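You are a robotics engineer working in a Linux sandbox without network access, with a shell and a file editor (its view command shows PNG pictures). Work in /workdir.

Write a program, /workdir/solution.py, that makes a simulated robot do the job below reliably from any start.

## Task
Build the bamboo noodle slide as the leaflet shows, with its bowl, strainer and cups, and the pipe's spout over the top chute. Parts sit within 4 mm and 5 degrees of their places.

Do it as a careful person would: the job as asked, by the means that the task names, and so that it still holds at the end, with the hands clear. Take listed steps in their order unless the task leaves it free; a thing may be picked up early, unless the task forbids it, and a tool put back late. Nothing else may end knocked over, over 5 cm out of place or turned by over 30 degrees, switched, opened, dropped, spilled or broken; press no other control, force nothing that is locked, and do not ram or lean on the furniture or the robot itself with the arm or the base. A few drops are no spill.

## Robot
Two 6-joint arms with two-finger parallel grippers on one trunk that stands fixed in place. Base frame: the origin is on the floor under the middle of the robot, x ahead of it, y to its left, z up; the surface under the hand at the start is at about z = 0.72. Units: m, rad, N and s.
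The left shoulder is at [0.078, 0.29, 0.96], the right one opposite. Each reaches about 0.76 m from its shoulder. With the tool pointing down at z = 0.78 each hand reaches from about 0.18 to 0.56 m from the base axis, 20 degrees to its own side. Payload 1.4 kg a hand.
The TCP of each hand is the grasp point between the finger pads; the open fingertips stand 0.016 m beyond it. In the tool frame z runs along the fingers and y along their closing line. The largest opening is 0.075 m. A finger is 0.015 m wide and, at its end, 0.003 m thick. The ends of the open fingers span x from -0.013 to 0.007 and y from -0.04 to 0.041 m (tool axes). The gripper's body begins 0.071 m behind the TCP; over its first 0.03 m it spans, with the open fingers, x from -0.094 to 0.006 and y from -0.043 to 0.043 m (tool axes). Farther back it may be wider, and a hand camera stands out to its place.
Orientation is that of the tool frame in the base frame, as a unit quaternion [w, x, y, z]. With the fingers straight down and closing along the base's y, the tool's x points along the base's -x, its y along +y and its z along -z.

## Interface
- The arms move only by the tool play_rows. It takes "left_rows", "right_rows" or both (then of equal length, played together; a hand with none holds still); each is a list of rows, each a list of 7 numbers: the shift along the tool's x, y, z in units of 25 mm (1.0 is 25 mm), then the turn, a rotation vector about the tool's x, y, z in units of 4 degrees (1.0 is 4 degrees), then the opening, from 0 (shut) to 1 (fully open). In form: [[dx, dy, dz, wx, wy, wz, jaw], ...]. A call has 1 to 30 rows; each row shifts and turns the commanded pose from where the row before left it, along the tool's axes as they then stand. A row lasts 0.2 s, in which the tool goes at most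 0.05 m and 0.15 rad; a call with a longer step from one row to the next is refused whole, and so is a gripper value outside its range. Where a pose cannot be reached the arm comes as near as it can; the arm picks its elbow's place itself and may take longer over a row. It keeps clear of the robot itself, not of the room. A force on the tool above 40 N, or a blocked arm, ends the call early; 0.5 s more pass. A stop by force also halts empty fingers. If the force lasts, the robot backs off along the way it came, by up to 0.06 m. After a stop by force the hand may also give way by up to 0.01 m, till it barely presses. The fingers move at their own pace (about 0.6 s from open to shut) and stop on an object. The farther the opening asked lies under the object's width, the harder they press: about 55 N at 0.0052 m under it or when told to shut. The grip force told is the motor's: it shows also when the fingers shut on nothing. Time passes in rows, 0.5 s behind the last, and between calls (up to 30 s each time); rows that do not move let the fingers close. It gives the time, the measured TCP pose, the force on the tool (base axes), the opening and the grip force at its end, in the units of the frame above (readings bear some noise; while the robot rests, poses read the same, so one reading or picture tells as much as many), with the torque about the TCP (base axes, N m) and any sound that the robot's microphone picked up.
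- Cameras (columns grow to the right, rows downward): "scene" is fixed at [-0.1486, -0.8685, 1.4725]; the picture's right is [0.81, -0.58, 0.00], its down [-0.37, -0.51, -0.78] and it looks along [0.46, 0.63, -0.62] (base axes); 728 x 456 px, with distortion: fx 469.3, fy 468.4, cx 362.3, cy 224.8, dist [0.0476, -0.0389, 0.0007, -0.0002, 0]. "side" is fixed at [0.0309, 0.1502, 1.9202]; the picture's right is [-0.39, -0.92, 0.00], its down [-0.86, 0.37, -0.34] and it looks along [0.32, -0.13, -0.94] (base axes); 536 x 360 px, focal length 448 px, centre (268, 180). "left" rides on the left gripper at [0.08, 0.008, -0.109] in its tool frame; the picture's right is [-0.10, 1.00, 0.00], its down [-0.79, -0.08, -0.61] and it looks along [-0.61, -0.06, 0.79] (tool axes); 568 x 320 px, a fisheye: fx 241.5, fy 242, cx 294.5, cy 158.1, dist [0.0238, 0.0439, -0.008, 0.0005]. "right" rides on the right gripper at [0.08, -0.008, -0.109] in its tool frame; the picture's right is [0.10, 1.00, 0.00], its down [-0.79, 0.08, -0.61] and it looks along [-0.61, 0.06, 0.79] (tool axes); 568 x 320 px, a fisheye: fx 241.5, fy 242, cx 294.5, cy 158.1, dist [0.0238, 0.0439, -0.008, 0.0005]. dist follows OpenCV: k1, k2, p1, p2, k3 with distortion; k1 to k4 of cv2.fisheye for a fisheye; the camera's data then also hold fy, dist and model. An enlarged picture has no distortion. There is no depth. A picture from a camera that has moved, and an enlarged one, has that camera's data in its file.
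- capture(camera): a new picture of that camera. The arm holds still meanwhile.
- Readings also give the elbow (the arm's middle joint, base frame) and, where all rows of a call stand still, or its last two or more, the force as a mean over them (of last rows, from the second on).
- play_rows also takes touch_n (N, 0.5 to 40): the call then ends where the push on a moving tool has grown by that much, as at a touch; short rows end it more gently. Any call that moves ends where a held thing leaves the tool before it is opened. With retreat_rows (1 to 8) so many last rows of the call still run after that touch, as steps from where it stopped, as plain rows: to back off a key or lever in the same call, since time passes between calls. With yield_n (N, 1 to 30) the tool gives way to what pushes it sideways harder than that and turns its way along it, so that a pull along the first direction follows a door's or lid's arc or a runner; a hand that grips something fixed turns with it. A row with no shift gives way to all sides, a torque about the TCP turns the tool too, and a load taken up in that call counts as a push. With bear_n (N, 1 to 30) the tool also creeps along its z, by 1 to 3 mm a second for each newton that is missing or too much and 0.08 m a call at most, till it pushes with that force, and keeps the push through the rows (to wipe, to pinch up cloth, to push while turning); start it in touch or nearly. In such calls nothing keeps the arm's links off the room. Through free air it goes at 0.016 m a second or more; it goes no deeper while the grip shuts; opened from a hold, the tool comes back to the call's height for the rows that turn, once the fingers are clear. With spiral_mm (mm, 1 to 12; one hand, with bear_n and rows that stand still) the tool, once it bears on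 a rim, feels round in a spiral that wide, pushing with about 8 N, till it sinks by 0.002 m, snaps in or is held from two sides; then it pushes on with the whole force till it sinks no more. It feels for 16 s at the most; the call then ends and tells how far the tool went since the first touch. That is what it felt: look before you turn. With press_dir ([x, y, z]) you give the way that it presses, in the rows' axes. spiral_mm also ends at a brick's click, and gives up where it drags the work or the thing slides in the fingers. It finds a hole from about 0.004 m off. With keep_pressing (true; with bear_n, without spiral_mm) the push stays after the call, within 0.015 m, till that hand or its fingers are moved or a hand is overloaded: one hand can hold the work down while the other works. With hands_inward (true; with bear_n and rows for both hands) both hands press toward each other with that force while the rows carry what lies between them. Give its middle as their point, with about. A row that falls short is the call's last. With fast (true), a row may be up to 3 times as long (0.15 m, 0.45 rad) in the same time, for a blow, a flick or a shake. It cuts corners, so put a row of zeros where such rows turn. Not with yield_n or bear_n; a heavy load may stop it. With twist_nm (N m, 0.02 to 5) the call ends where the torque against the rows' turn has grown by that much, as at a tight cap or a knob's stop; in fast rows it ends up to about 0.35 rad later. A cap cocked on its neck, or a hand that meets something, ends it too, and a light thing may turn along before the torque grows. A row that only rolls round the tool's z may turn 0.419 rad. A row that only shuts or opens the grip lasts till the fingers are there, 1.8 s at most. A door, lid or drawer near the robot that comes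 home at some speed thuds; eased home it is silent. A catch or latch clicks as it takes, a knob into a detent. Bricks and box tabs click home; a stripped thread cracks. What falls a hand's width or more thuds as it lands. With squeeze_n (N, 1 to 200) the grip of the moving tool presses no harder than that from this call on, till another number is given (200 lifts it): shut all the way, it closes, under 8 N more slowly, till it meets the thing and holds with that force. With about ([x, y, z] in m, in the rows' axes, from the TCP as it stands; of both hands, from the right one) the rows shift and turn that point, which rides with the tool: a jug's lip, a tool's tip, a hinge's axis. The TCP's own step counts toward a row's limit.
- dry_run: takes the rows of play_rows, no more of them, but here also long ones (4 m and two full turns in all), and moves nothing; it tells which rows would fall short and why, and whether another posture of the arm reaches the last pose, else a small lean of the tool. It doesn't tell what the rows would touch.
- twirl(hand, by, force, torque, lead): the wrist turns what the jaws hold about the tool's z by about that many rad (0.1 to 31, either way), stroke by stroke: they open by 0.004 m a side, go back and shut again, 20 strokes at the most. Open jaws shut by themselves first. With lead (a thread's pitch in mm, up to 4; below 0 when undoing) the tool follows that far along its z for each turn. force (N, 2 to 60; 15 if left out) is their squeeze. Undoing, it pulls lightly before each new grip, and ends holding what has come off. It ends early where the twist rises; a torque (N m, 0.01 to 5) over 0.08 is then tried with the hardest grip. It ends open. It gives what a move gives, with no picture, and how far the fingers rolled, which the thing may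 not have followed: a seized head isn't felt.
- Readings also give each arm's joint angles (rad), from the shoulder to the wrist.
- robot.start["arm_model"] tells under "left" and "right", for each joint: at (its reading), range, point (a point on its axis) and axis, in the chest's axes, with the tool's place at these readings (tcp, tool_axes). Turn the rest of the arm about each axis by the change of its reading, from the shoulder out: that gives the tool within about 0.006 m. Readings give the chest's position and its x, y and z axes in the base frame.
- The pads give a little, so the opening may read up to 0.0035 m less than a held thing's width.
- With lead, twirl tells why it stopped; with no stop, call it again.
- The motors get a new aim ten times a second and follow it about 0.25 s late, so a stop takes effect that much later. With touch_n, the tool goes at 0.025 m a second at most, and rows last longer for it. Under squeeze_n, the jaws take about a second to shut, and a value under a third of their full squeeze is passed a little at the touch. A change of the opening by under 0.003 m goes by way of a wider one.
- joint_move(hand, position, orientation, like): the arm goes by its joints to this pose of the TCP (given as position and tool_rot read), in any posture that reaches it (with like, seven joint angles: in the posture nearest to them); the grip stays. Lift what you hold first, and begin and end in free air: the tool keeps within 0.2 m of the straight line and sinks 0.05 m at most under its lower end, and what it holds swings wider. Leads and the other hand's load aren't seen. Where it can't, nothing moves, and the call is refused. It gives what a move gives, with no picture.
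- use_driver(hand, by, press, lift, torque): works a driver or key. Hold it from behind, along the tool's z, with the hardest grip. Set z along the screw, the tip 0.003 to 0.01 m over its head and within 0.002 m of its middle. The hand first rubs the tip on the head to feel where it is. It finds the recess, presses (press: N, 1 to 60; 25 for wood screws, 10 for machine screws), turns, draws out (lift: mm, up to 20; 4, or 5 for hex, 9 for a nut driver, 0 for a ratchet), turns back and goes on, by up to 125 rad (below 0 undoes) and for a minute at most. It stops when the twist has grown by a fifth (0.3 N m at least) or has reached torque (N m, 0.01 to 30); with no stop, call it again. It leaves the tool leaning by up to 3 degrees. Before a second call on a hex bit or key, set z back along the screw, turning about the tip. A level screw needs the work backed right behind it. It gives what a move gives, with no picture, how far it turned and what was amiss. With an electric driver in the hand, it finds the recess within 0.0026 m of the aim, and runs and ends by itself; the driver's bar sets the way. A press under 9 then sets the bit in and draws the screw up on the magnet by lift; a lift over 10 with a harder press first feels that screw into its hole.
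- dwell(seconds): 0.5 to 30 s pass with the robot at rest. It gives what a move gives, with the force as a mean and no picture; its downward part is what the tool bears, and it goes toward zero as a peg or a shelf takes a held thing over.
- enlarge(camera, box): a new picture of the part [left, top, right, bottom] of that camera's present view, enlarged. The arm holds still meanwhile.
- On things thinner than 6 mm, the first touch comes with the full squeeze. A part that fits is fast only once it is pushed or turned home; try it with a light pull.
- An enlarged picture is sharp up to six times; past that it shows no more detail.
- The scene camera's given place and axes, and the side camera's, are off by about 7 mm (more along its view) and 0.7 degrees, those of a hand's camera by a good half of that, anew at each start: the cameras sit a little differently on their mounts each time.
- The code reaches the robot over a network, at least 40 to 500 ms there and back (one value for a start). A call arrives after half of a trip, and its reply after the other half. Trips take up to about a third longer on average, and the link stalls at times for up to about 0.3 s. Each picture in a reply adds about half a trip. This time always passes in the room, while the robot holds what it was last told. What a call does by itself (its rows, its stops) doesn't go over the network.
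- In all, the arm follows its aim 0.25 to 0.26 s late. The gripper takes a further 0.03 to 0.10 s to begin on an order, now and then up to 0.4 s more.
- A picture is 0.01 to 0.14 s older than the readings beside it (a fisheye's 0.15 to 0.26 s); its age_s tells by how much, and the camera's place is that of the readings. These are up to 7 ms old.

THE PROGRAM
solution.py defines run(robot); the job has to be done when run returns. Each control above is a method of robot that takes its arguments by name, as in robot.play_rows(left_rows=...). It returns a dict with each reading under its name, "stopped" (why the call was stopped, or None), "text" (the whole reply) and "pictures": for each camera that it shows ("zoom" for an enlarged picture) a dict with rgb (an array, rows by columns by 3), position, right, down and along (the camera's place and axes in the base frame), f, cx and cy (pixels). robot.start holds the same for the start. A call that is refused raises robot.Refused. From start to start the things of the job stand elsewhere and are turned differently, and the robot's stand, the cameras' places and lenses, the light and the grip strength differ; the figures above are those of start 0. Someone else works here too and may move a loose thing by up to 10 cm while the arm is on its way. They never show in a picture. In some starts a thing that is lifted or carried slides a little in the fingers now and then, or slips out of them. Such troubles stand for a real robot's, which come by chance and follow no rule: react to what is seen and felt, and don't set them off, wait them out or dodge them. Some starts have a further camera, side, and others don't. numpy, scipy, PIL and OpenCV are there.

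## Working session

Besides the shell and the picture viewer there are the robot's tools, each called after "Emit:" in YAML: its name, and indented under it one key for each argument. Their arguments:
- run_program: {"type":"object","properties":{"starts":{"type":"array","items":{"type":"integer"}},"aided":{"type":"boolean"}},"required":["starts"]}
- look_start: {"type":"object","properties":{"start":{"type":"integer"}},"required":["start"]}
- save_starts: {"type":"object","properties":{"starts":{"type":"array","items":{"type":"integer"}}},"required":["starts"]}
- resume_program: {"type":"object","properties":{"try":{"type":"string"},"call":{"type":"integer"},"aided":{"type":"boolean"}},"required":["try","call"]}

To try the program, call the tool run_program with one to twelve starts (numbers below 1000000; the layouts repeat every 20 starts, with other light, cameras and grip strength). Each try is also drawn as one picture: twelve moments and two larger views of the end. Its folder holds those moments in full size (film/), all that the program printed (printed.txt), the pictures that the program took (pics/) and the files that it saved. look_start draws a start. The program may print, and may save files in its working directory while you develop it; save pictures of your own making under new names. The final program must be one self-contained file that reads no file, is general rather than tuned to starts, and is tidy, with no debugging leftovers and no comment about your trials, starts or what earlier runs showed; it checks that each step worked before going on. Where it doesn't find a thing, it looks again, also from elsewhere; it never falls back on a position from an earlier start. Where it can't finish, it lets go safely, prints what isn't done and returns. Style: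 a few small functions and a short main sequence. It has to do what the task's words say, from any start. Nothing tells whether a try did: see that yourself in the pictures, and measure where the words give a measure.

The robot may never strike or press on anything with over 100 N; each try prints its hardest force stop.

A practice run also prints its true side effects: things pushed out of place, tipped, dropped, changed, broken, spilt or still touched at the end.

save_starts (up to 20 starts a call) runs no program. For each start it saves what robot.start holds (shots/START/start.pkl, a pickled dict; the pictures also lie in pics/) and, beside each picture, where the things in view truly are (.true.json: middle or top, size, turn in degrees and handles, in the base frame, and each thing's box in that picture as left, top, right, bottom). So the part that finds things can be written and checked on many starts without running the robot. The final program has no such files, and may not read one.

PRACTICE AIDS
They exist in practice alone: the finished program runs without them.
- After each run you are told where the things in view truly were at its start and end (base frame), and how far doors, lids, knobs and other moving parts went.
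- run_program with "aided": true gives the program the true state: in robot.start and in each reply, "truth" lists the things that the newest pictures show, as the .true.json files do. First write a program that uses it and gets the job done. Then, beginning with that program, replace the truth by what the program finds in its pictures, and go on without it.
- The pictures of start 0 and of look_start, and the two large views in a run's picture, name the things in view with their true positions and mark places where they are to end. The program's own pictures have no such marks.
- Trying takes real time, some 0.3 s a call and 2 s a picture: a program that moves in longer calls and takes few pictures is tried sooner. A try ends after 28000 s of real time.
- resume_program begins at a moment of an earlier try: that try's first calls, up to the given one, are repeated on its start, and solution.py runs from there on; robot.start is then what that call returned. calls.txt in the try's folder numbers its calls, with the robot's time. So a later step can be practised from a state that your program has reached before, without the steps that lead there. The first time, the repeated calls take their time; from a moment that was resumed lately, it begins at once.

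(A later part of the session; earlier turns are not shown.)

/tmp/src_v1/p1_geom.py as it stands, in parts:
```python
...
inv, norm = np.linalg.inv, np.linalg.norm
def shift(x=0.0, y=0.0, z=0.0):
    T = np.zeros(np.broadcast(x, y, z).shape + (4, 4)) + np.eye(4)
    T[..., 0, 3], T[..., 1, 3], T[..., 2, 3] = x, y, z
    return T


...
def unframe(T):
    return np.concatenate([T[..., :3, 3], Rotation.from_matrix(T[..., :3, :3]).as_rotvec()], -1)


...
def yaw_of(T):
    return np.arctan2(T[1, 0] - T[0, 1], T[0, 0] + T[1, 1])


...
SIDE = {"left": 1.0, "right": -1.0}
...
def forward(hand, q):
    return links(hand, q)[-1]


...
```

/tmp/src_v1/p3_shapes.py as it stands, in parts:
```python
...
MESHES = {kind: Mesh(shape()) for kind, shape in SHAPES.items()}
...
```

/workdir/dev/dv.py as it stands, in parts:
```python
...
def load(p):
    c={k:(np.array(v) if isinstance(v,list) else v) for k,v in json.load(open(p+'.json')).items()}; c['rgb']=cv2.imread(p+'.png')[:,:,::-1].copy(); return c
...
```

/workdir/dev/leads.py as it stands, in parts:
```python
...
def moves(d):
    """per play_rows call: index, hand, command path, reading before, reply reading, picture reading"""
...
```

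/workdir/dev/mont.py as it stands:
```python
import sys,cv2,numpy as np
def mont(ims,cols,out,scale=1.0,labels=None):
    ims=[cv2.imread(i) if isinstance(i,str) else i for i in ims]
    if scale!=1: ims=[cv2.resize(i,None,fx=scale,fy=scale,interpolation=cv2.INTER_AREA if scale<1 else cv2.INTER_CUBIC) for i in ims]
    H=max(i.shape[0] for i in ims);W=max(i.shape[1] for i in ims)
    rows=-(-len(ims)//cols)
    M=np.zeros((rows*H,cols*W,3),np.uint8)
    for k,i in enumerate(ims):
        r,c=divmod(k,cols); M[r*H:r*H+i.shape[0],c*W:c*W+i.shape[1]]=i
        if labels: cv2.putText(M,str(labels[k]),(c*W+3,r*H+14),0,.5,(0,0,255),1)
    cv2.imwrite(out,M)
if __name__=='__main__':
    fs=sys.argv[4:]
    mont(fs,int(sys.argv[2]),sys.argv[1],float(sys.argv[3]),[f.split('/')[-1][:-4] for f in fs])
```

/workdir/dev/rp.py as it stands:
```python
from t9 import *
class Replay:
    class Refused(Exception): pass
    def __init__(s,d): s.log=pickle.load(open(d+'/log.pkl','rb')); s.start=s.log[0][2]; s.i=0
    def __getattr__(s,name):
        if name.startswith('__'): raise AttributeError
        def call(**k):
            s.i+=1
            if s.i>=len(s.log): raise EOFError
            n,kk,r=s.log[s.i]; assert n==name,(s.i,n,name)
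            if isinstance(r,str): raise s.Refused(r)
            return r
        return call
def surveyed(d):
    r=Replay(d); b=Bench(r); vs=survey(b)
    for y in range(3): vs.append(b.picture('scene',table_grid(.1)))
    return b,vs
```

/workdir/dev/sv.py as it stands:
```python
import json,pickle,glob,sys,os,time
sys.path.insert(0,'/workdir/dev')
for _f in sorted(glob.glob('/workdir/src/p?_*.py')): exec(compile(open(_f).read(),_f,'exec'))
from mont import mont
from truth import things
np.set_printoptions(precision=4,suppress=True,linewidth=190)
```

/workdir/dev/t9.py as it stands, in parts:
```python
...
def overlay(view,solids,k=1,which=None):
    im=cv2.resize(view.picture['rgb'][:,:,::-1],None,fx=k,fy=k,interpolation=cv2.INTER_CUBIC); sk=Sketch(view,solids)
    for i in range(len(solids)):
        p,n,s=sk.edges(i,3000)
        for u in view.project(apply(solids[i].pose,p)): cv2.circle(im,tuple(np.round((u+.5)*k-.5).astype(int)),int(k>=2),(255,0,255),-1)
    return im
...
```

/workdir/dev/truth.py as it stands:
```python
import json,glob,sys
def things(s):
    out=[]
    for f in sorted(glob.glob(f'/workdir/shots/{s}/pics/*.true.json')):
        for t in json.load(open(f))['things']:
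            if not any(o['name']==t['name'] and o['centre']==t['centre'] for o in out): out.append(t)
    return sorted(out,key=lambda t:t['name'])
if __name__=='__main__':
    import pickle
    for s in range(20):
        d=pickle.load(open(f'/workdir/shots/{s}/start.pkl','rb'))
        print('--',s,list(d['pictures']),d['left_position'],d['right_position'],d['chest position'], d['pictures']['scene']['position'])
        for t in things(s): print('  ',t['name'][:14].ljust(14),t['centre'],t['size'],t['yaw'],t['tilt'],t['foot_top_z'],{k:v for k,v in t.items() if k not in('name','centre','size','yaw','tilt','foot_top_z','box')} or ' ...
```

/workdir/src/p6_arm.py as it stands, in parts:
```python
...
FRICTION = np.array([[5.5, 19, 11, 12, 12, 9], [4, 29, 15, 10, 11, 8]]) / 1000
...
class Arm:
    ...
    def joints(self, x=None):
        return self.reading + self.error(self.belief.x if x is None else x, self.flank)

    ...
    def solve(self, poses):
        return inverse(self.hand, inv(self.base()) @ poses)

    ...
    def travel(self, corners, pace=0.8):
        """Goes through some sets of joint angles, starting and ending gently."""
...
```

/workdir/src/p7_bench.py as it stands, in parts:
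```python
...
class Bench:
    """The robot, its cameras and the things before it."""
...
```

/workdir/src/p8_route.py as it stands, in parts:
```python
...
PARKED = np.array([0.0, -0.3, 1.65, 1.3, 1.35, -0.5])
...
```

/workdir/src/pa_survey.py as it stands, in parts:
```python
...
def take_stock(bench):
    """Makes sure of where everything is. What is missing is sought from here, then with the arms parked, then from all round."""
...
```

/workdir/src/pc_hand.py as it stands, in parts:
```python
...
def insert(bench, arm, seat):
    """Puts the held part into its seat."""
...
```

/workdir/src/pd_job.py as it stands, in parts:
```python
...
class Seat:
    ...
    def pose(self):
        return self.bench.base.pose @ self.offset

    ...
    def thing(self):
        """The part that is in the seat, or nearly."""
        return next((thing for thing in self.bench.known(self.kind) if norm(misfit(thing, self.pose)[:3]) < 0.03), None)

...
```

```bash
cd /workdir/dev; cat > t22.py <<'E'
from rp import *
import sv
r=Replay(sys.argv[1]); b=Bench(r)
for arm in b.arms.values(): arm.travel([arm.joints() - [0, 0.25, 0, 0, 0, 0], PARKED])
_seek=sv.seek; _ev=sv.evidence; _c=sv.candidates
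def ev(views,solid,others):
    e=_ev(views,solid,others)
    if solid.mesh is MESHES['leaflet']: print('   leaflet',solid.pose[:3,3],np.degrees(yaw_of(solid.pose)).round(1),'ev',e)
    return e
def cand(bench,scans,kind,*a,**k):
    c=_c(bench,scans,kind,*a,**k)
    if kind=='leaflet': print([(round(s,2),p[:2,3].round(3)) for s,p in c])
    return c
def seek(bench,views,thing):
    t=time.time(); _seek(bench,views,thing); print(r.i,thing.kind,thing.lost,'' if thing.lost else thing.pose[:3,3],'%.1fs'%(time.time()-t),flush=True); sv.V=views
sv.seek=seek; sv.evidence=ev; sv.candidates=cand
take_stock(b)
L=b.things[10]
if not L.lost: mont([overlay(v,[L]) for v in sv.V],4,'/workdir/v/m.png',.7)
E
OMP_NUM_THREADS=1 python t22.py ../runs/012_start1
```

```text
26 chute False [0.573  0.3641 0.72  ] 4.5s
26 chute False [0.5087 0.165  0.72  ] 3.9s
26 chute False [0.4244 0.2453 0.72  ] 3.6s
26 strainer False [ 0.3362 -0.3823  0.72  ] 1.8s
26 yellow False [ 0.5055 -0.3445  0.734 ] 2.8s
26 yellow False [ 0.5023 -0.4017  0.734 ] 2.8s
26 blue False [ 0.5634 -0.3451  0.734 ] 2.8s
26 blue False [ 0.5612 -0.4017  0.734 ] 2.7s
26 holder False [ 0.5334 -0.3735  0.72  ] 3.7s
[(np.float64(0.28), array([ 0.662, -0.024])), (np.float64(0.28), array([0.765, 0.649])), (np.float64(0.26), array([0.676, 0.089])), (np.float64(0.24), array([ 0.659, -0.039])), (np.float64(0.2), array([ 0.64 , -0.056]))]
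[(np.float64(0.29), array([ 0.657, -0.021])), (np.float64(0.27), array([ 0.65 , -0.027])), (np.float64(0.27), array([0.771, 0.653])), (np.float64(0.26), array([0.679, 0.088])), (np.float64(0.2), array([ 0.658, -0.066]))]
26 leaflet True  3.7s
28 pipe False [ 0.6211 -0.3449  0.734 ] 8.0s
28 bowl False [ 0.3587 -0.6182  0.72  ] 1.9s
28 red False [ 0.5073 -0.4656  0.72  ] 1.9s
28 red False [ 0.6311 -0.4238  0.734 ] 7.6s
28 cup False [ 0.3203 -0.0004  0.72  ] 2.0s
28 cup False [ 0.3089 -0.24    0.72  ] 1.9s
[(np.float64(0.36), array([ 0.676, -0.019])), (np.float64(0.27), array([0.688, 0.098])), (np.float64(0.25), array([ 0.71 , -0.725])), (np.float64(0.25), array([ 0.66 , -0.033])), (np.float64(0.24), array([ 0.666, -0.122]))]
   leaflet [ 0.676 -0.019  0.72 ] -92.6 ev 0.41437694
51 leaflet False [ 0.676 -0.019  0.72 ] 2.0s
```

```bash
cd /workdir/dev; grep -v " see " ../runs/012_start1/notes.txt | grep -E "move |SETB|released" | tail -12 | cut -c1-120; cat > /tmp/a.py <<'E'
import sys; sys.path.insert(0,'/workdir/dev')
from leads import *
L=pickle.load(open('/workdir/runs/012_start1/log.pkl','rb'))
o=pickle.load(open('/workdir/runs/012_start1/moves.pkl','rb'))
for m in o[-5:]: print(m['i'],m['c'][-1],m['q'],m['pic'],m['F'])
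for h in SIDE:
  D=[];E=[]
  for m in o:
    if m['pic'] is not None and m['h']==h and np.isfinite(m['pic']).all():
        r=L[m['i']][2]; T=shift(*r[h+'_position']); T[:3,:3]=Rotation.from_quat(np.roll(r[h+'_tool_rot'],-1)).as_matrix()
        D.append(np.r_[(T[:3,3]-forward(h,m['q'])[:3,3]),unframe(inv(forward(h,m['q']))@T)[3:]]); E.append(np.r_[(forward(h,m['pic'])[:3,3]-T[:3,3]),unframe(inv(T)@forward(h,m['pic']))[3:]])
  print(h,'told-FK(q)',np.mean(D,0)*1e3,np.std(D,0)*1e3); print(h,'pic-told  ',np.mean(E,0)*1e3,np.std(E,0)*1e3)
print(L[-1][0],[ (n,k) for n,k,r in L[-4:] if n!='play_rows'])
E
python /tmp/a.py
```

```text
550 1044s released chute [0.8 -0.2 -0.6 | 0.1 -0.1 0.0]
550 1044s move blue right 2.6 [-7.1 0.0 144.1 | 0.0 135.0 0.0] True
651 1222s SETBACK the blue does not go into its seat
662 1248s released blue [0.5 0.2 0.5 | -0.4 0.8 0.0]
666 1248s move blue right 2.83 [-6.8 1.8 144.1 | 17.6 134.1 -7.3] True
770 1422s SETBACK the blue does not go into its seat
781 1446s released blue [0.6 0.0 0.8 | -1.3 0.6 -0.0]
785 1446s move blue right 2.64 [-3.5 6.1 144.1 | 69.2 119.8 -28.7] True
889 1621s SETBACK the blue does not go into its seat
900 1647s released blue [-2.6 1.9 1.1 | -1.1 -1.1 0.0]
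904 1647s move blue right 2.67 [-6.1 3.5 144.1 | 35.2 131.2 -14.6] True
989 1792s SETBACK the blue or the base is not where it should be
978 [0.6123 0.9939 0.6812 0.7762 1.9952 0.5208] [0.632 1.073 0.557 0.88  2.007 0.552] [0.6319 1.0793 0.5457 0.8862 2.008  0.5506] [8.2 7.4 1. ]
980 [0.6123 0.9926 0.684  0.7742 1.994  0.5194] [0.63  1.058 0.597 0.853 2.002 0.548] [0.6306 1.0631 0.5839 0.8611 2.0028 0.5478] [9.  7.  1.1]
982 [0.626  0.9713 0.7901 0.6842 1.9954 0.536 ] [0.635 1.04  0.693 0.773 2.002 0.55 ] [0.6358 1.0438 0.6841 0.7798 2.0015 0.5492] [9.8 6.8 1.5]
986 [0.6242 1.0907 0.6002 0.829  1.9932 0.5342] [0.634 1.14  0.445 0.932 1.998 0.55 ] [0.634  1.1498 0.4246 0.9441 1.998  0.5484] [-3.5 -2.7 -0.1]
988 [0.6026 1.2104 0.3827 0.9512 1.9753 0.5144] [0.627 1.225 0.307 1.009 1.986 0.546] [0.6262    nan    nan    nan 1.9858 0.5465] [-3.6 -2.   0.4]
left told-FK(q) [-0.0507 -0.0325  0.0246 -0.23    0.199  -0.1487] [0.2554 0.267  0.3483 1.1643 1.1656 0.8841]
left pic-told   [-0.121  -0.3732 -0.113   0.3225  0.0543 -0.9148] [0.8672 0.5534 0.7379 1.4259 3.3775 2.0435]
right told-FK(q) [-0.0111  0.0083  0.0181  0.0423 -0.0068  0.0569] [0.2702 0.3278 0.3689 1.1932 1.1742 1.0724]
right pic-told   [ 0.0466  0.2263 -0.0025  0.2916  0.5921 -1.2605] [0.2768 0.2452 0.3547 1.0584 1.1914 0.9745]
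capture [('capture', {'camera': 'right'}), ('capture', {'camera': 'right'})]
```

```bash
cd /workdir/dev; grep -v " see " ../runs/012_start1/notes.txt | awk '$1>=904' | grep -v "in hand" | head -48 | cut -c1-75; python leads.py ../runs/012_start1 955 989 | cut -c1-120
```

```text
904 1647s move blue right 2.67 [-6.1 3.5 144.1 | 35.2 131.2 -14.6] True
914 1674s at grasp [-0.4 2.1 0.6 | -0.0 0.7 0.4]
915 1675s gap 0.0226
918 1680s slid [-5.7 -0.2 7.9 | -2.1 3.9 -2.6]
921 1690s slid [0.6 -0.5 0.2 | 0.0 -0.4 0.5]
925 1693s hover blue [-8.1 -3.1 28.7 | 1.4 0.1 0.0]
927 1697s ran up blue [-8.3 -2.8 29.7 | -0.4 0.7 -0.0] [ 2 38 18  3  9  4] 
929 1700s ran up blue [-9.0 -3.6 32.9 | -0.2 0.4 -0.0] [ 2 38 20  3  9  4] 
931 1704s ran up blue [-7.8 -4.5 33.4 | -0.1 0.6 0.0] [ 2 38 22  3  9  4] [
933 1707s ran up blue [-7.6 -4.0 34.6 | -0.1 0.6 -0.0] [ 2 38 23  3  9  4] 
935 1711s ran up blue [-7.5 -3.1 36.2 | 0.0 0.6 -0.0] [ 2 38 23  3  9  4] [
937 1715s ran up blue [-7.5 -1.1 38.7 | 0.5 0.5 -0.0] [ 2 38 24  3  9  4] [
938 1720s lowered blue 0.006 [-8.8 -0.7 20.6 | 0.5 0.7 0.0] [9.5 7.8 0.3]
941 1720s seen down blue [-8.9 -1.2 20.9 | 1.6 0.5 -0.0]
943 1723s slid [0.1 -0.1 -0.4 | -0.2 0.0 -0.2]
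947 1726s hover blue [-9.1 1.2 39.0 | 0.9 0.9 0.0]
949 1730s ran up blue [-7.1 -0.8 43.9 | 0.5 0.8 -0.0] [ 2 38 24  3  9  4] [
951 1733s ran up blue [-7.4 -1.4 40.7 | 0.5 0.7 -0.0] [ 2 38 24  3  9  4] [
953 1737s ran up blue [-6.8 -1.8 37.6 | 0.1 0.6 -0.0] [ 2 38 24  3  9  4] [
955 1740s ran up blue [-6.5 -2.0 37.6 | 0.3 0.5 0.0] [ 2 38 24  3  9  4] [ 
957 1744s ran up blue [-8.1 -1.5 39.4 | 0.4 0.6 -0.0] [ 2 38 24  3  9  4] [
959 1748s ran up blue [-8.5 -3.3 39.0 | 0.2 0.7 0.0] [ 2 38 24  3  9  4] [ 
960 1753s lowered blue 0.006 [-8.8 -4.0 20.4 | -0.0 0.7 0.0] [ 8.7  5.8 -0.
963 1753s seen down blue [-7.8 -4.5 20.1 | -0.1 0.4 0.0]
965 1756s slid [-2.7 0.2 3.9 | 0.5 2.7 0.4]
969 1759s hover blue [4.2 -7.4 31.9 | 0.8 -0.4 0.0]
971 1763s ran up blue [-8.1 -3.4 40.1 | 0.2 0.7 -0.0] [ 2 38 24  3 12  4] [
973 1766s ran up blue [-6.9 -3.3 37.9 | 0.1 0.5 0.0] [ 2 38 24  3 12  4] [ 
975 1770s ran up blue [-7.5 -3.1 39.5 | 0.2 0.6 0.0] [ 2 38 24  3 12  4] [ 
977 1773s ran up blue [-7.1 -2.7 38.2 | 0.3 0.5 -0.0] [ 2 38 24  3 12  4] [
979 1777s ran up blue [-7.0 -3.4 40.0 | 0.2 0.5 0.0] [ 2 38 24  3 12  4] [ 
981 1780s ran up blue [-6.9 -3.4 38.3 | 0.2 0.7 0.0] [ 2 38 24  3 12  4] [ 
982 1786s lowered blue 0.006 [-7.4 -3.3 22.1 | 0.2 0.8 -0.0] [9.8 6.8 1.5]
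985 1786s seen down blue [-7.0 -4.1 21.3 | 0.4 0.6 0.0]
987 1788s slid [1.5 0.1 -4.2 | 0.9 -1.1 1.3]
989 1792s SETBACK the blue or the base is not where it should be
989 1792s Traceback (most recent call last):
  File "solution.py", line 1531, in build
    fill(bench, seats, seat, 0.5 * setbacks[sum(other.filled for other in s
    ~~~~^^^^^^^^^^^^^^^^^^^^^^^^^^^^^^^^^^^^^^^^^^^^^^^^^^^^^^^^^^^^^^^^^^^
  File "solution.py", line 1478, in fill
    insert(bench, move.arm, seat)
    ~~~~~~^^^^^^^^^^^^^^^^^^^^^^^
  File "solution.py", line 1416, in insert
    aim(bench, arm, seat)
    ~~~^^^^^^^^^^^^^^^^^^
  File "solution.py", line 1383, in aim
    raise Setback(f"the {seat.kind} or the base is not where it should be")
956 r 13 last run  -14  -17   65  -48  -21  -12 | lead  -20 -105  169 -120  -13  -29 | dq    2    5  -15    6    1    0 
958 r 13 last run  -10  -16   64  -48  -21  -12 | lead  -20  -95  149 -112  -10  -32 | dq    0  -12   23   -9   -4    1 
960 r 21 last run    1   -4   39  -35    1    2 | lead  -10  -90  137 -113   -6  -13 | dq    6  -28  124  -92   -1    1 Traceback (most recent call last):
  File "/workdir/dev/leads.py", line 23, in <module>
    if a<=m['i']<=b: print(m['i'],m['h'][0],'%2d'%(len(m['c'])-1),'last run',f(m['c'][-1]-m['c'][max(-9,-len(m['c']))]),'| lead',f(m['c'][-1]-q),'| dq',f(q-p),'| creep',f(q-m['q']))
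                                                                                                                                 ~^^^^^^^^^^^^^^
  File "/workdir/dev/leads.py", line 19, in <lambda>
    o=moves(sys.argv[1]); pickle.dump(o,open(sys.argv[1]+'/moves.pkl','wb')); a,b=map(int,sys.argv[2:4]); f=lambda v:' '.join('%4d'%x for x in np.round(v*1e3))
                                                                                                                     ~~~~~~~~^^^^^^^^^^^^^^^^^^^^^^^^^^^^^^^^^^
  File "/workdir/dev/leads.py", line 19, in <genexpr>
    o=moves(sys.argv[1]); pickle.dump(o,open(sys.argv[1]+'/moves.pkl','wb')); a,b=map(int,sys.argv[2:4]); f=lambda v:' '.join('%4d'%x for x in np.round(v*1e3))
                                                                                                                              ~~~~~^~
ValueError: cannot convert float NaN to integer
```

```bash
cd /workdir/dev; cat > /tmp/a.py <<'E'
import sys; sys.path.insert(0,'/workdir/dev')
from leads import *
import collections,re
L=pickle.load(open('/workdir/runs/012_start1/log.pkl','rb'))
o=pickle.load(open('/workdir/runs/012_start1/moves.pkl','rb'))
std=set(L[1][2])
for i,(n,k,r) in enumerate(L):
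    if n=='play_rows':
        ex={a:b for a,b in r.items() if a not in std and 'joints allow' not in a}
        if ex: print(i,ex)
for m in o:
    if m['h']=='right' and (m['i'] in(30,130,210,325,440,560,670,790) or 896<m['i']<930):
        C=forward('right',m['c'][-1]); Q=forward('right',m['q']); print(m['i'],len(m['c']),m['q'],'cmd-read',((C-Q)[:3,3]*1e3).round(1),((m['c'][-1]-m['q'])*1e3).round(),m['F'],'maxstep',np.abs(np.diff(m['c'],axis=0)).max().round(3),'min j3',m['c'][:,2].min().round(2))
E
python /tmp/a.py | cut -c1-220 | head -50
```

```text
52 {'left_mean force': [1.47, -0.23, 1.96], 'right_mean force': [0.08, 0.87, -2.65]}
55 {'left_mean force': [0.23, 0.25, 2.23], 'right_mean force': [0.41, 0.49, -2.37]}
57 {'left_mean force': [-0.18, -0.17, 2.57], 'right_mean force': [0.1, 0.68, -2.03]}
58 {'left_mean force': [-0.49, 0.37, 3.96], 'right_mean force': [0.31, 0.49, -2.32]}
59 {'left_mean force': [-0.65, 0.52, -3.84], 'right_mean force': [-0.11, 0.94, -1.73]}
60 {'left_mean force': [-0.8, -0.04, -3.65], 'right_mean force': [0.37, 0.73, -1.54]}
64 {'left_mean force': [-0.23, -0.46, 1.71], 'right_mean force': [0.13, 0.3, -1.6]}
67 {'left_mean force': [-1.54, 0.31, 1.06], 'right_mean force': [0.29, 0.66, -1.1]}
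69 {'left_mean force': [-1.2, -0.13, 1.39], 'right_mean force': [0.16, 0.22, -1.62]}
71 {'left_mean force': [-0.19, -1.01, 1.6], 'right_mean force': [0.71, 0.38, -1.17]}
73 {'left_mean force': [-1.32, -0.34, 1.35], 'right_mean force': [0.09, 0.18, -0.79]}
75 {'left_mean force': [0.14, -0.75, 1.6], 'right_mean force': [0.42, 0.34, -0.82]}
76 {'left_mean force': [0.01, -0.96, 3.9], 'right_mean force': [0.17, 0.17, -0.78]}
79 {'left_mean force': [0.03, -0.09, 0.2], 'right_mean force': [0.42, 0.43, -0.43]}
80 {'left_mean force': [0.21, -0.33, -3.04], 'right_mean force': [0.12, -0.06, -1.01]}
81 {'left_mean force': [-0.9, -0.23, -2.75], 'right_mean force': [0.54, 0.3, -0.51]}
85 {'left_mean force': [-0.57, -0.09, -2.48], 'right_mean force': [0.35, -0.09, -0.9]}
88 {'left_mean force': [-4.26, 8.2, 1.33], 'right_mean force': [0.65, 0.39, -0.51]}
90 {'left_mean force': [-5.55, 7.12, 1.89], 'right_mean force': [0.46, 0.39, -0.36]}
92 {'left_mean force': [-5.52, 7.61, 1.28], 'right_mean force': [0.55, 0.17, -0.59]}
94 {'left_mean force': [-5.44, 9.32, 1.64], 'right_mean force': [0.54, 0.32, -0.38]}
95 {'left_mean force': [-5.21, 9.09, 1.66], 'right_mean force': [0.37, 0.08, -0.22]}
96 {'left_mean force': [-1.02, 1.4, -3.83], 'right_mean force': [0.3, 0.01, -0.82]}
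97 {'left_mean force': [-0.98, 1.05, -3.31], 'right_mean force': [0.63, 0.24, -0.39]}
101 {'left_mean force': [-4.89, 3.31, 1.31], 'right_mean force': [0.28, 0.32, -0.09]}
105 {'left_mean force': [0.55, -1.21, 2.18], 'right_mean force': [0.34, 0.46, -0.53]}
107 {'left_mean force': [-0.18, -1.22, 1.97], 'right_mean force': [0.31, -0.15, -0.28]}
109 {'left_mean force': [0.52, -0.78, 2.05], 'right_mean force': [0.51, 0.14, -0.15]}
111 {'left_mean force': [-0.15, -1.07, 2.19], 'right_mean force': [0.53, 0.12, -0.19]}
113 {'left_mean force': [-0.1, -0.61, 2.26], 'right_mean force': [-0.07, 0.1, -0.39]}
115 {'left_mean force': [-0.3, -0.52, 1.94], 'right_mean force': [0.21, -0.05, -0.45]}
117 {'left_mean force': [-1.38, -0.03, 4.36], 'right_mean force': [0.85, -0.05, -0.3]}
118 {'left_mean force': [-0.93, -0.35, 2.71], 'right_mean force': [0.31, 0.19, -0.33]}
122 {'left_mean force': [-0.2, -0.28, 2.11], 'right_mean force': [0.27, 0.11, -0.24]}
123 {'left_mean force': [4.73, -2.57, -2.68], 'right_mean force': [0.15, 0.0, -0.42]}
124 {'left_mean force': [5.12, -2.65, -2.27], 'right_mean force': [0.22, 0.23, -0.34]}
130 {'left_mean force': [-0.06, -1.68, -3.33], 'right_mean force': [0.63, 0.33, -0.5]}
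133 {'left_mean force': [0.11, -0.96, -3.2], 'right_mean force': [-3.7, 3.27, 1.54]}
135 {'left_mean force': [0.72, -0.95, -2.57], 'right_mean force': [1.1, 0.52, 2.16]}
137 {'left_mean force': [0.49, -1.09, -2.09], 'right_mean force': [0.85, 0.35, 2.7]}
139 {'left_mean force': [0.55, -1.09, -2.25], 'right_mean force': [-2.1, 3.69, 1.69]}
140 {'left_mean force': [0.11, -0.87, -2.34], 'right_mean force': [-2.35, 4.15, 1.88]}
141 {'left_mean force': [0.33, -1.02, -2.31], 'right_mean force': [0.29, 0.27, -4.27]}
142 {'left_mean force': [0.34, -0.81, -1.95], 'right_mean force': [-0.63, 0.75, -4.23]}
146 {'left_mean force': [0.59, -0.7, -1.66], 'right_mean force': [0.06, 0.99, 1.22]}
151 {'left_mean force': [0.54, -0.12, -1.16], 'right_mean force': [0.06, 0.69, 1.12]}
153 {'left_mean force': [0.48, -0.91, -1.21], 'right_mean force': [0.3, 0.85, 1.06]}
155 {'left_mean force': [0.72, -0.59, -0.99], 'right_mean force': [0.4, 0.29, 1.11]}
157 {'left_mean force': [0.42, -0.28, -1.4], 'right_mean force': [-0.04, 0.97, 1.21]}
159 {'left_mean force': [0.5, -0.63, -0.94], 'right_mean force': [0.21, 0.73, 1.15]}Traceback (most recent call last):
  File "/tmp/a.py", line 10, in <module>
    if ex: print(i,ex)
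           ~~~~~^^^^^^
BrokenPipeError: [Errno 32] Broken pipe
```

```bash
cd /workdir/dev; sed -i "s/'joints allow' not in a}/'joints allow' not in a and 'mean force' not in a}/" /tmp/a.py; python /tmp/a.py | cut -c1-220 | head -50
```

```text
130 2 [-0.009 -0.333  1.639  1.34   1.34  -0.461] cmd-read [-2.3  1.  -0.1] [-1. -4.  2.  6. -6.  4.] [ 0.2 -0.4 -0.6] maxstep 0.0 min j3 1.64
210 10 [-0.515  1.077  1.159  0.934  0.789 -1.545] cmd-read [ -5.1   7.9 -12.9] [  3.  27.  11.  -6. -18.   8.] [-0.4 -0.2  1. ] maxstep 0.035 min j3 1.12
325 8 [-0.026  0.365  2.019  0.031  1.822  0.293] cmd-read [ 8.  -2.8 19.2] [ -9. -30. -22.   8. -13. -15.] [-1.3  0.  -3.8] maxstep 0.031 min j3 2.0
440 8 [-0.515  0.532  1.696  0.881  1.845  1.318] cmd-read [ 6.4 -9.9 14.4] [ -8. -19. -32.   8.  12. -12.] [-0.1  0.5 -3.6] maxstep 0.028 min j3 1.66
560 8 [-0.089  0.447  1.662  0.283  1.473 -0.058] cmd-read [ 7.5  0.7 22.9] [ -1. -26. -27.   3. -12.   4.] [-1.4  0.3 -3.7] maxstep 0.03 min j3 1.63
670 10 [-0.178  0.431  1.796  0.161  1.599  0.063] cmd-read [ 11.  -10.6  -1. ] [-21.  36. -37. -19. -19. -23.] [-6.4  1.5 -0.3] maxstep 0.03 min j3 1.76
897 2 [-0.435  0.133  2.272  0.628  0.796 -1.307] cmd-read [ 0.  -5.4 -8. ] [-25.  37.  -0. -11. -16. -40.] [-0.4  1.1  2.1] maxstep 0.0 min j3 2.27
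898 11 [-0.482  0.047  2.217  0.768  0.791 -1.379] cmd-read [ 7.4 -9.7  7. ] [-25.   5. -29.   7. -15. -34.] [ 0.4  1.5 -2.4] maxstep 0.093 min j3 2.19
899 9 [-0.571 -0.033  2.114  0.993  0.782 -1.51 ] cmd-read [ 5.7 -9.3  6.5] [-24.   6. -26.   4. -13. -33.] [ 1.2  2.  -2.2] maxstep 0.063 min j3 2.09
905 2 [-0.572 -0.033  2.11   0.995  0.782 -1.51 ] cmd-read [ 5.1 -8.6  5.5] [-23.   6. -22.   2. -13. -33.] [ 0.2  0.4 -2.4] maxstep 0.0 min j3 2.09
906 12 [-0.695 -0.035  2.251  0.459  0.995 -0.756] cmd-read [ -0.7  -9.5 -10.5] [-24.  41.   2. -33.  -1.  -5.] [1.  0.4 2.8] maxstep 0.117 min j3 2.09
908 9 [-0.634  0.072  2.264  0.3    0.995 -0.693] cmd-read [ 8.1 -6.8 -4.2] [ -8.  41. -18. -35. -16.  -6.] [-2.1  1.1  0.2] maxstep 0.045 min j3 2.25
910 14 [-0.635  0.084  2.267  0.286  0.998 -0.696] cmd-read [-0.3 -6.8 -9.5] [-24.  41.  -3. -20. -23. -34.] [0.5 0.5 2.7] maxstep 0.086 min j3 2.2
912 14 [-0.635  0.087  2.255  0.298  0.998 -0.703] cmd-read [  0.1  -6.5 -11.2] [-24.  47.  -0. -28. -27. -31.] [1.1 0.7 2.5] maxstep 0.099 min j3 2.2
914 10 [-0.586  0.187  2.232  0.195  1.028 -0.658] cmd-read [ 9.6 -9.8 -2.5] [ -7.  38. -27. -32.   1.  -5.] [-3.6  2.1  0.7] maxstep 0.046 min j3 2.21
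915 2 [-0.585  0.187  2.232  0.182  1.031 -0.654] cmd-read [ 7.3 -8.3 -3.4] [ -8.  38. -27. -19.  -2.  -9.] [-3.4  1.1  0.7] maxstep 0.0 min j3 2.21
916 11 [-0.572  0.096  2.19   0.278  1.04  -0.642] cmd-read [ 7.5 -9.9 11.1] [-11.  -3. -29.  -6.   0.  -8.] [-1.1  0.6 -3.7] maxstep 0.096 min j3 2.16
917 8 [-0.56   0.009  2.124  0.394  1.051 -0.63 ] cmd-read [ 6.8 -8.5 11.5] [ -9.  -3. -28.  -8.  -2.  -8.] [-0.8 -0.1 -4.2] maxstep 0.06 min j3 2.1
919 31 [0.668 0.967 0.567 0.89  2.117 0.62 ] cmd-read [  5.2  -3.1 -11.9] [  -8.  -32.  118. -100.    5.   -1.] [0.7 0.4 1.5] maxstep 0.082 min j3 0.68
920 6 [0.67  1.054 0.583 0.874 2.119 0.621] cmd-read [  4.   -5.2 -13.7] [-10. -23. 102. -84.   3.  -2.] [-3.7 -4.2 -0.8] maxstep 0.043 min j3 0.68
922 9 [0.658 1.033 0.691 0.785 2.091 0.614] cmd-read [ 5.9 -7.  15. ] [-15. -69.  93. -80.  -4. -24.] [9.  8.6 1.3] maxstep 0.051 min j3 0.65
926 14 [0.642 1.093 0.559 0.873 2.053 0.607] cmd-read [ 6.6 -6.5 15. ] [-16. -71.  99. -80.  -8. -23.] [8.4 6.6 0.5] maxstep 0.182 min j3 0.55
928 14 [0.646 1.093 0.545 0.883 2.056 0.604] cmd-read [ 6.9 -9.1 14.2] [ -21.  -89.  137. -104.  -13.  -31.] [8.1 7.2 1.5] maxstep 0.063 min j3 0.6
```

```bash
cd /workdir/dev; cat > drift.py <<'E'
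from leads import *
o=moves(sys.argv[1])
def jac(h,q):
    T=forward(h,q+np.eye(7,6,-1)*1e-6); d=unframe(inv(T[0])@T[1:])/1e-6; R=T[0][:3,:3]; return np.c_[d[:,:3]@R.T,d[:,3:]@R.T].T
for h in SIDE:
    M=[m for m in o if m['h']==h and np.isfinite(m['c'][-1]).all()]
    tau=np.array([-jac(h,m['q']).T@np.r_[m['F'],m['M']] for m in M]); lead=np.array([m['c'][-1]-m['q'] for m in M])
    dt,dl=np.diff(tau,axis=0),np.diff(lead,axis=0); ok=(abs(dl)<.07).all(1)
    kp=np.array([np.median((dt[:,j]/dl[:,j])[ok&(abs(dl[:,j])>.012)]) for j in range(6)]); print(h,'kp',kp)
    off=[]
    for m,t in zip(M,tau):
        C=forward(h,m['c'][-1]); Tt=forward(h,m['q']+t/kp); off.append(np.r_[(C-Tt)[:3,3],unframe(C@inv(Tt))[3:]]*1e3)
    off=np.array(off)
    for k in range(0,len(M),int(sys.argv[2])): print(M[k]['i'],np.median(off[k:k+int(sys.argv[2])],0).round(1),np.std(off[k:k+int(sys.argv[2])],0).round(1))
E
python drift.py ../runs/012_start1 16 2>&1 | cut -c1-120
```

```text
/workdir/dev/drift.py:9: RuntimeWarning: divide by zero encountered in divide
  kp=np.array([np.median((dt[:,j]/dl[:,j])[ok&(abs(dl[:,j])>.012)]) for j in range(6)]); print(h,'kp',kp)
left kp [37.4907 13.9594 73.8618  7.0302  1.9286  4.6233]
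1 [ 13.3  -9.6  11.6 -41.2 -82.4  -8.1] [ 22.7  14.8  46.7 107.4 204.2  46. ]
57 [ -1.4  -6.    3.9 -20.6  -0.9  -6.3] [ 21.8  15.1  26.5  64.6 115.6  19.4]
86 [-16.   10.4 -68.3  68.2  80.5 -61.5] [ 45.3  24.6  56.  142.1 208.3  73.2]
117 [ -3.7 -13.9 -21.7 -79.2  79.2 -10.1] [ 32.3  21.3  50.6 119.7 173.8  46.7]
292 [-5.   0.5  0.4  2.  23.6 -9.1] [ 24.3  12.6  29.9  68.9 130.5  26.4]
525 [ 15.   -8.5  40.3 -59.4 -87.2 -19.8] [ 33.6  11.2  58.3 101.7 199.3  58. ]
right kp [45.7514 18.0319 62.1667 -4.9355  2.4756  5.54  ]
2 [ 18.2   7.8  -3.8   8.5 -49.6  -3.9] [ 37.3  24.9  11.3  98.3 140.5  42.1]
137 [  9.   -1.2   1.6  12.3 -45.    2.8] [13.3 15.2 14.3 75.8 69.3 19.3]
171 [  2.6  -0.1  -2.9   5.1 -21.2  -1.1] [23.2 13.5 19.8 69.9 88.8 15. ]
199 [ 14.8  -5.9   6.3 -24.8 -71.3  -6.2] [20.1 10.7 22.8 62.6 93.4 14.1]
228 [ 12.3  -0.4   0.4   7.1 -87.   32.8] [ 39.2  21.2  21.   87.  255.8  83.6]
256 [ 15.2  -5.9  10.8 -30.5 -84.4   2. ] [ 21.2   6.7  19.4  45.4 122.3  14.9]
323 [-1.   5.2 11.1 49.1 -7.8 29.5] [11.2  8.9 15.2 35.4 40.2 25.8]
359 [ -0.5   3.7  15.4  38.5 -11.6  25.8] [13.6  8.9 17.6 37.2 50.6 28.5]
399 [ 1.5 -0.7  7.7 16.6 -5.2  4.5] [11.3 10.2 19.2 46.6 49.7 34.7]
429 [  6.    1.6   6.8  38.  -27.6   3.4] [ 34.6  18.2  26.7  72.6 101.3  14. ]
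459 [ 13.3  -1.7   7.4  -1.3 -54.9   5.7] [ 33.4  10.6  17.2  42.9 136.3  25.1]
487 [-0.2 -4.7  5.2 -5.3  1.8 20.2] [ 22.1   9.6  15.6  41.6 101.1  30.7]
557 [-1.9 -1.8  7.6  9.5 -8.8 18.1] [ 32.5  11.3  18.   43.3 133.7  36.9]
591 [-4.6  3.3 16.8 28.5 12.8 41.3] [15.  11.8 26.5 42.1 71.1 31.3]
629 [  8.3   5.    6.6  22.3 -30.7  22.4] [21.  14.3 27.4 48.2 90.3 29.6]
659 [  42.5   -5.3   -7.     8.4 -182.7   24.7] [ 51.1  18.   15.6  58.6 211.6  40. ]
690 [-68.7  -4.5 -12.4 -36.1 321.9 119. ] [ 57.8  15.1  33.9  56.7 236.8  59.4]
728 [-3.9 -3.4 16.1  9.2 -2.  20.2] [ 25.7   5.9  31.5  19.5 115.5  51.9]
766 [ 14.3 -13.4  -3.1 -17.5 -55.8  -2.8] [ 28.7  15.6  25.   57.  114.7  34.3]
795 [ 11.7  -9.8   1.4   6.5 -57.9  28.5] [ 32.2  17.9  22.1  72.2 130.8  39.6]
829 [-4.3 -0.8 15.8 33.7 -6.3 23.2] [15.9 10.9 22.5 39.6 69.2 25.2]
867 [ 10.3   1.7  -5.8  20.  -30.9  15.1] [ 33.9  18.8  22.4  66.5 129.9  33. ]
897 [  8.2 -12.4  -1.7 -27.5 -48.5   0.8] [ 33.6  13.5   9.8  64.5 150.6  50.4]
928 [-59.7 -12.6 -12.6 -52.8 271.2  58.1] [ 46.   14.1  11.7  49.6 186.5  55. ]
966 [-56.7 -16.6 -12.1 -62.3 263.   57.8] [ 46.4  12.2  12.6  55.  194.9  44.4]
```

```bash
cd /workdir/dev; cat > drift.py <<'E'
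from leads import *
o=moves(sys.argv[1]); W=int(sys.argv[2])
def jac(h,q):
    T=forward(h,q+np.eye(7,6,-1)*1e-6); d=unframe(inv(T[0])@T[1:])/1e-6; R=T[0][:3,:3]; return np.c_[d[:,:3]@R.T,d[:,3:]@R.T].T
for h in SIDE:
    M=[m for m in o if m['h']==h and np.isfinite(m['c']).all()]
    for k in range(0,len(M)-8,W):
        A=[];b=[]
        for m in M[k:k+W]:
            c=m['c']; Ji=inv(jac(h,m['q'])); p=forward(h,m['q'])[:3,3]-[.45,0,.85]; S=np.eye(6); S[:3,3:]=-np.cross(np.eye(3),p).T*-1
            if m['q'][2]<.9 or abs(m['F']).max()>4.6: continue
            for j in range(6):
                d=np.diff(c[:,j]); d=d[abs(d)>3e-4]
                if len(d)<2: continue
                s=np.sign(d[-1]); n=len(d)-np.flatnonzero(np.r_[True,np.sign(d)!=s])[-1]; run=abs(d[len(d)-n:].sum())
                if run>2*FRICTION[:,j].mean()+.02: A.append(np.r_[(Ji@S)[j],s*np.eye(6)[j]]); b.append((c[-1]-m['q'])[j])
        A=np.array(A); b=np.array(b); pr=np.r_[np.zeros(6),FRICTION.mean(0)]
        x=pr+np.linalg.solve(A.T@A+np.eye(12)*.03,A.T@(b-A@pr)); print(h[0],M[k]['i'],len(b),(x*1e3).round(1),'rms %.1f'%(np.std(b-A@x)*1e3))
E
python drift.py ../runs/012_start1 36 2>&1 | cut -c1-150; python - <<'E'
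import pickle
L=pickle.load(open('/workdir/runs/012_start1/log.pkl','rb')); print(L[53][1] if L[53][0]=='play_rows' else '', ) if 0 else None
E
sed -n 50,56p ../runs/012_start1/calls.txt | cut -c1-400
```

```text
l 1 67 [-0.4 -0.2 -0.5  0.3  0.4 -0.6  6.  17.9 14.8 14.6 10.8 12.9] rms 4.7
l 94 72 [-2.4 -0.1  0.5 -7.2  6.9  1.4  5.4 22.7  3.3 17.6 10.2  8.6] rms 5.5
l 513 36 [ 0.3 -0.4  1.5 -8.1  1.6  4.2  3.9 18.6 10.1 20.  11.8  4.1] rms 4.8
r 2 100 [ 0.3 -0.2  0.5 -0.1 -1.9  0.9  8.1 15.4 13.9  9.9 12.2 15.6] rms 6.3
r 177 63 [ 1.5 -1.2  1.9 -0.8 -7.7 -0.2  6.8 25.1 16.4 10.8 15.5 13.3] rms 5.5
r 243 108 [ 1.2 -2.2  0.9  0.7 -3.2 -2.2  7.  21.6 12.4 15.  13.1 13.5] rms 3.9
r 349 126 [  2.8  -4.7  -1.2  -9.5 -12.    1.9   5.6  24.4  17.   19.   17.6   2.9] rms 3.5
r 429 57 [ 2.6 -3.1  0.9 -2.  -7.5 -0.2  8.  22.4 14.  12.1  8.8 12.3] rms 4.1
r 496 103 [ 2.2 -2.8  0.1  2.  -4.7  1.2  8.  20.5 16.4 16.8  8.8 13.3] rms 4.1
r 609 100 [  4.4  -4.7   1.9   5.7 -11.3   2.    5.9  26.1  11.8  15.1   7.9  14.1] rms 5.7
r 681 51 [ 2.2 -9.6 -2.2 -7.8  0.8  4.5  4.6 30.8 -0.8 21.6  6.4  7.3] rms 2.8
r 766 88 [  3.9  -8.8  -3.7  -9.8 -10.4   1.    7.6  22.   10.2  15.4  15.2   9.4] rms 5.2
r 837 115 [  4.4  -8.1  -2.7  -6.5 -15.8   1.3   6.9  23.7  15.3  15.1  14.4   9.5] rms 5.7
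r 914 11 [ 4.4 -2.5 -0.9  5.4 -4.8 -4.3 -1.9 19.  26.7 12.9  7.7 -8.6] rms 1.5
50 171.2 s capture
51 176.0 s play_rows
52 185.8 s play_rows
53 191.1 s play_rows
54 191.2 s capture
55 193.6 s play_rows
56 193.8 s capture
```

```bash
cd /workdir/dev; sed -i 's/for row in np.array(k\[h+._rows.\]): P.append/for row in np.array(k[h+"_rows"]).round(int(os.environ.get("DEC",12))): P.append/' leads.py; for d in 2 3; do echo DEC $d; DEC=$d python drift.py ../runs/012_start1 72 2>&1 | grep ^r | cut -c1-150; done; ls ../runs/012_start1 | head; grep -c . ../runs/012_start1/calls.txt
```

```text
DEC 2
r 2 160 [ 6.5  1.5  4.8  3.8 -8.9 -0.9  9.  17.7 14.1 10.2 10.  15.1] rms 8.9
r 243 230 [ 2.3 -1.9 -0.3  2.4 15.8 -0.1  7.6 21.6 17.2 17.5 10.4 15. ] rms 5.3
r 429 159 [ 0.9 -5.  -3.3  3.4 22.2 -6.1  7.1 21.9 17.  14.1  7.2 12.9] rms 6.3
r 609 142 [ 2.7 -7.4 -4.8  5.3 13.6 -0.9  9.4 29.5  6.8 13.3  8.9 14.5] rms 8.7
r 766 205 [ -0.4 -17.  -12.    0.1  15.6   6.    7.   29.    7.8  13.7  10.2   7.1] rms 13.8
r 914 11 [  2.9 -17.   -6.3  14.5  17.3   1.3  -1.5  18.4  10.7  13.3  14.1 -12.9] rms 1.9
DEC 3
r 2 163 [ 0.6 -0.9  0.8 -1.9 -3.8  1.4  7.1 18.1 15.  10.4 13.4 14.3] rms 6.4
r 243 234 [ 2.  -1.6  1.3  1.4 -3.5  0.1  7.4 23.1 14.5 17.3 12.7 13.5] rms 4.3
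r 429 159 [ 2.3 -2.7  0.5  0.8 -3.4  1.7  8.2 20.8 15.1 14.9  9.8 12.7] rms 4.7
r 609 149 [  5.5  -6.3   0.7   1.2 -11.    3.9   5.   26.1  13.4  16.   10.7   9.8] rms 5.5
r 766 202 [ 3.  -8.3 -2.8 -6.1 -9.6  4.7  7.2 23.3 13.3 15.4 14.  10.2] rms 6.1
r 914 11 [ 4.5 -3.5 -0.3  6.2 -2.8 -2.5 -0.5 19.  25.  12.9  7.1 -9. ] rms 1.5
calls.txt
film
film.png
log.pkl
moves.pkl
notes.txt
pics
printed.txt
solution.py
989
```

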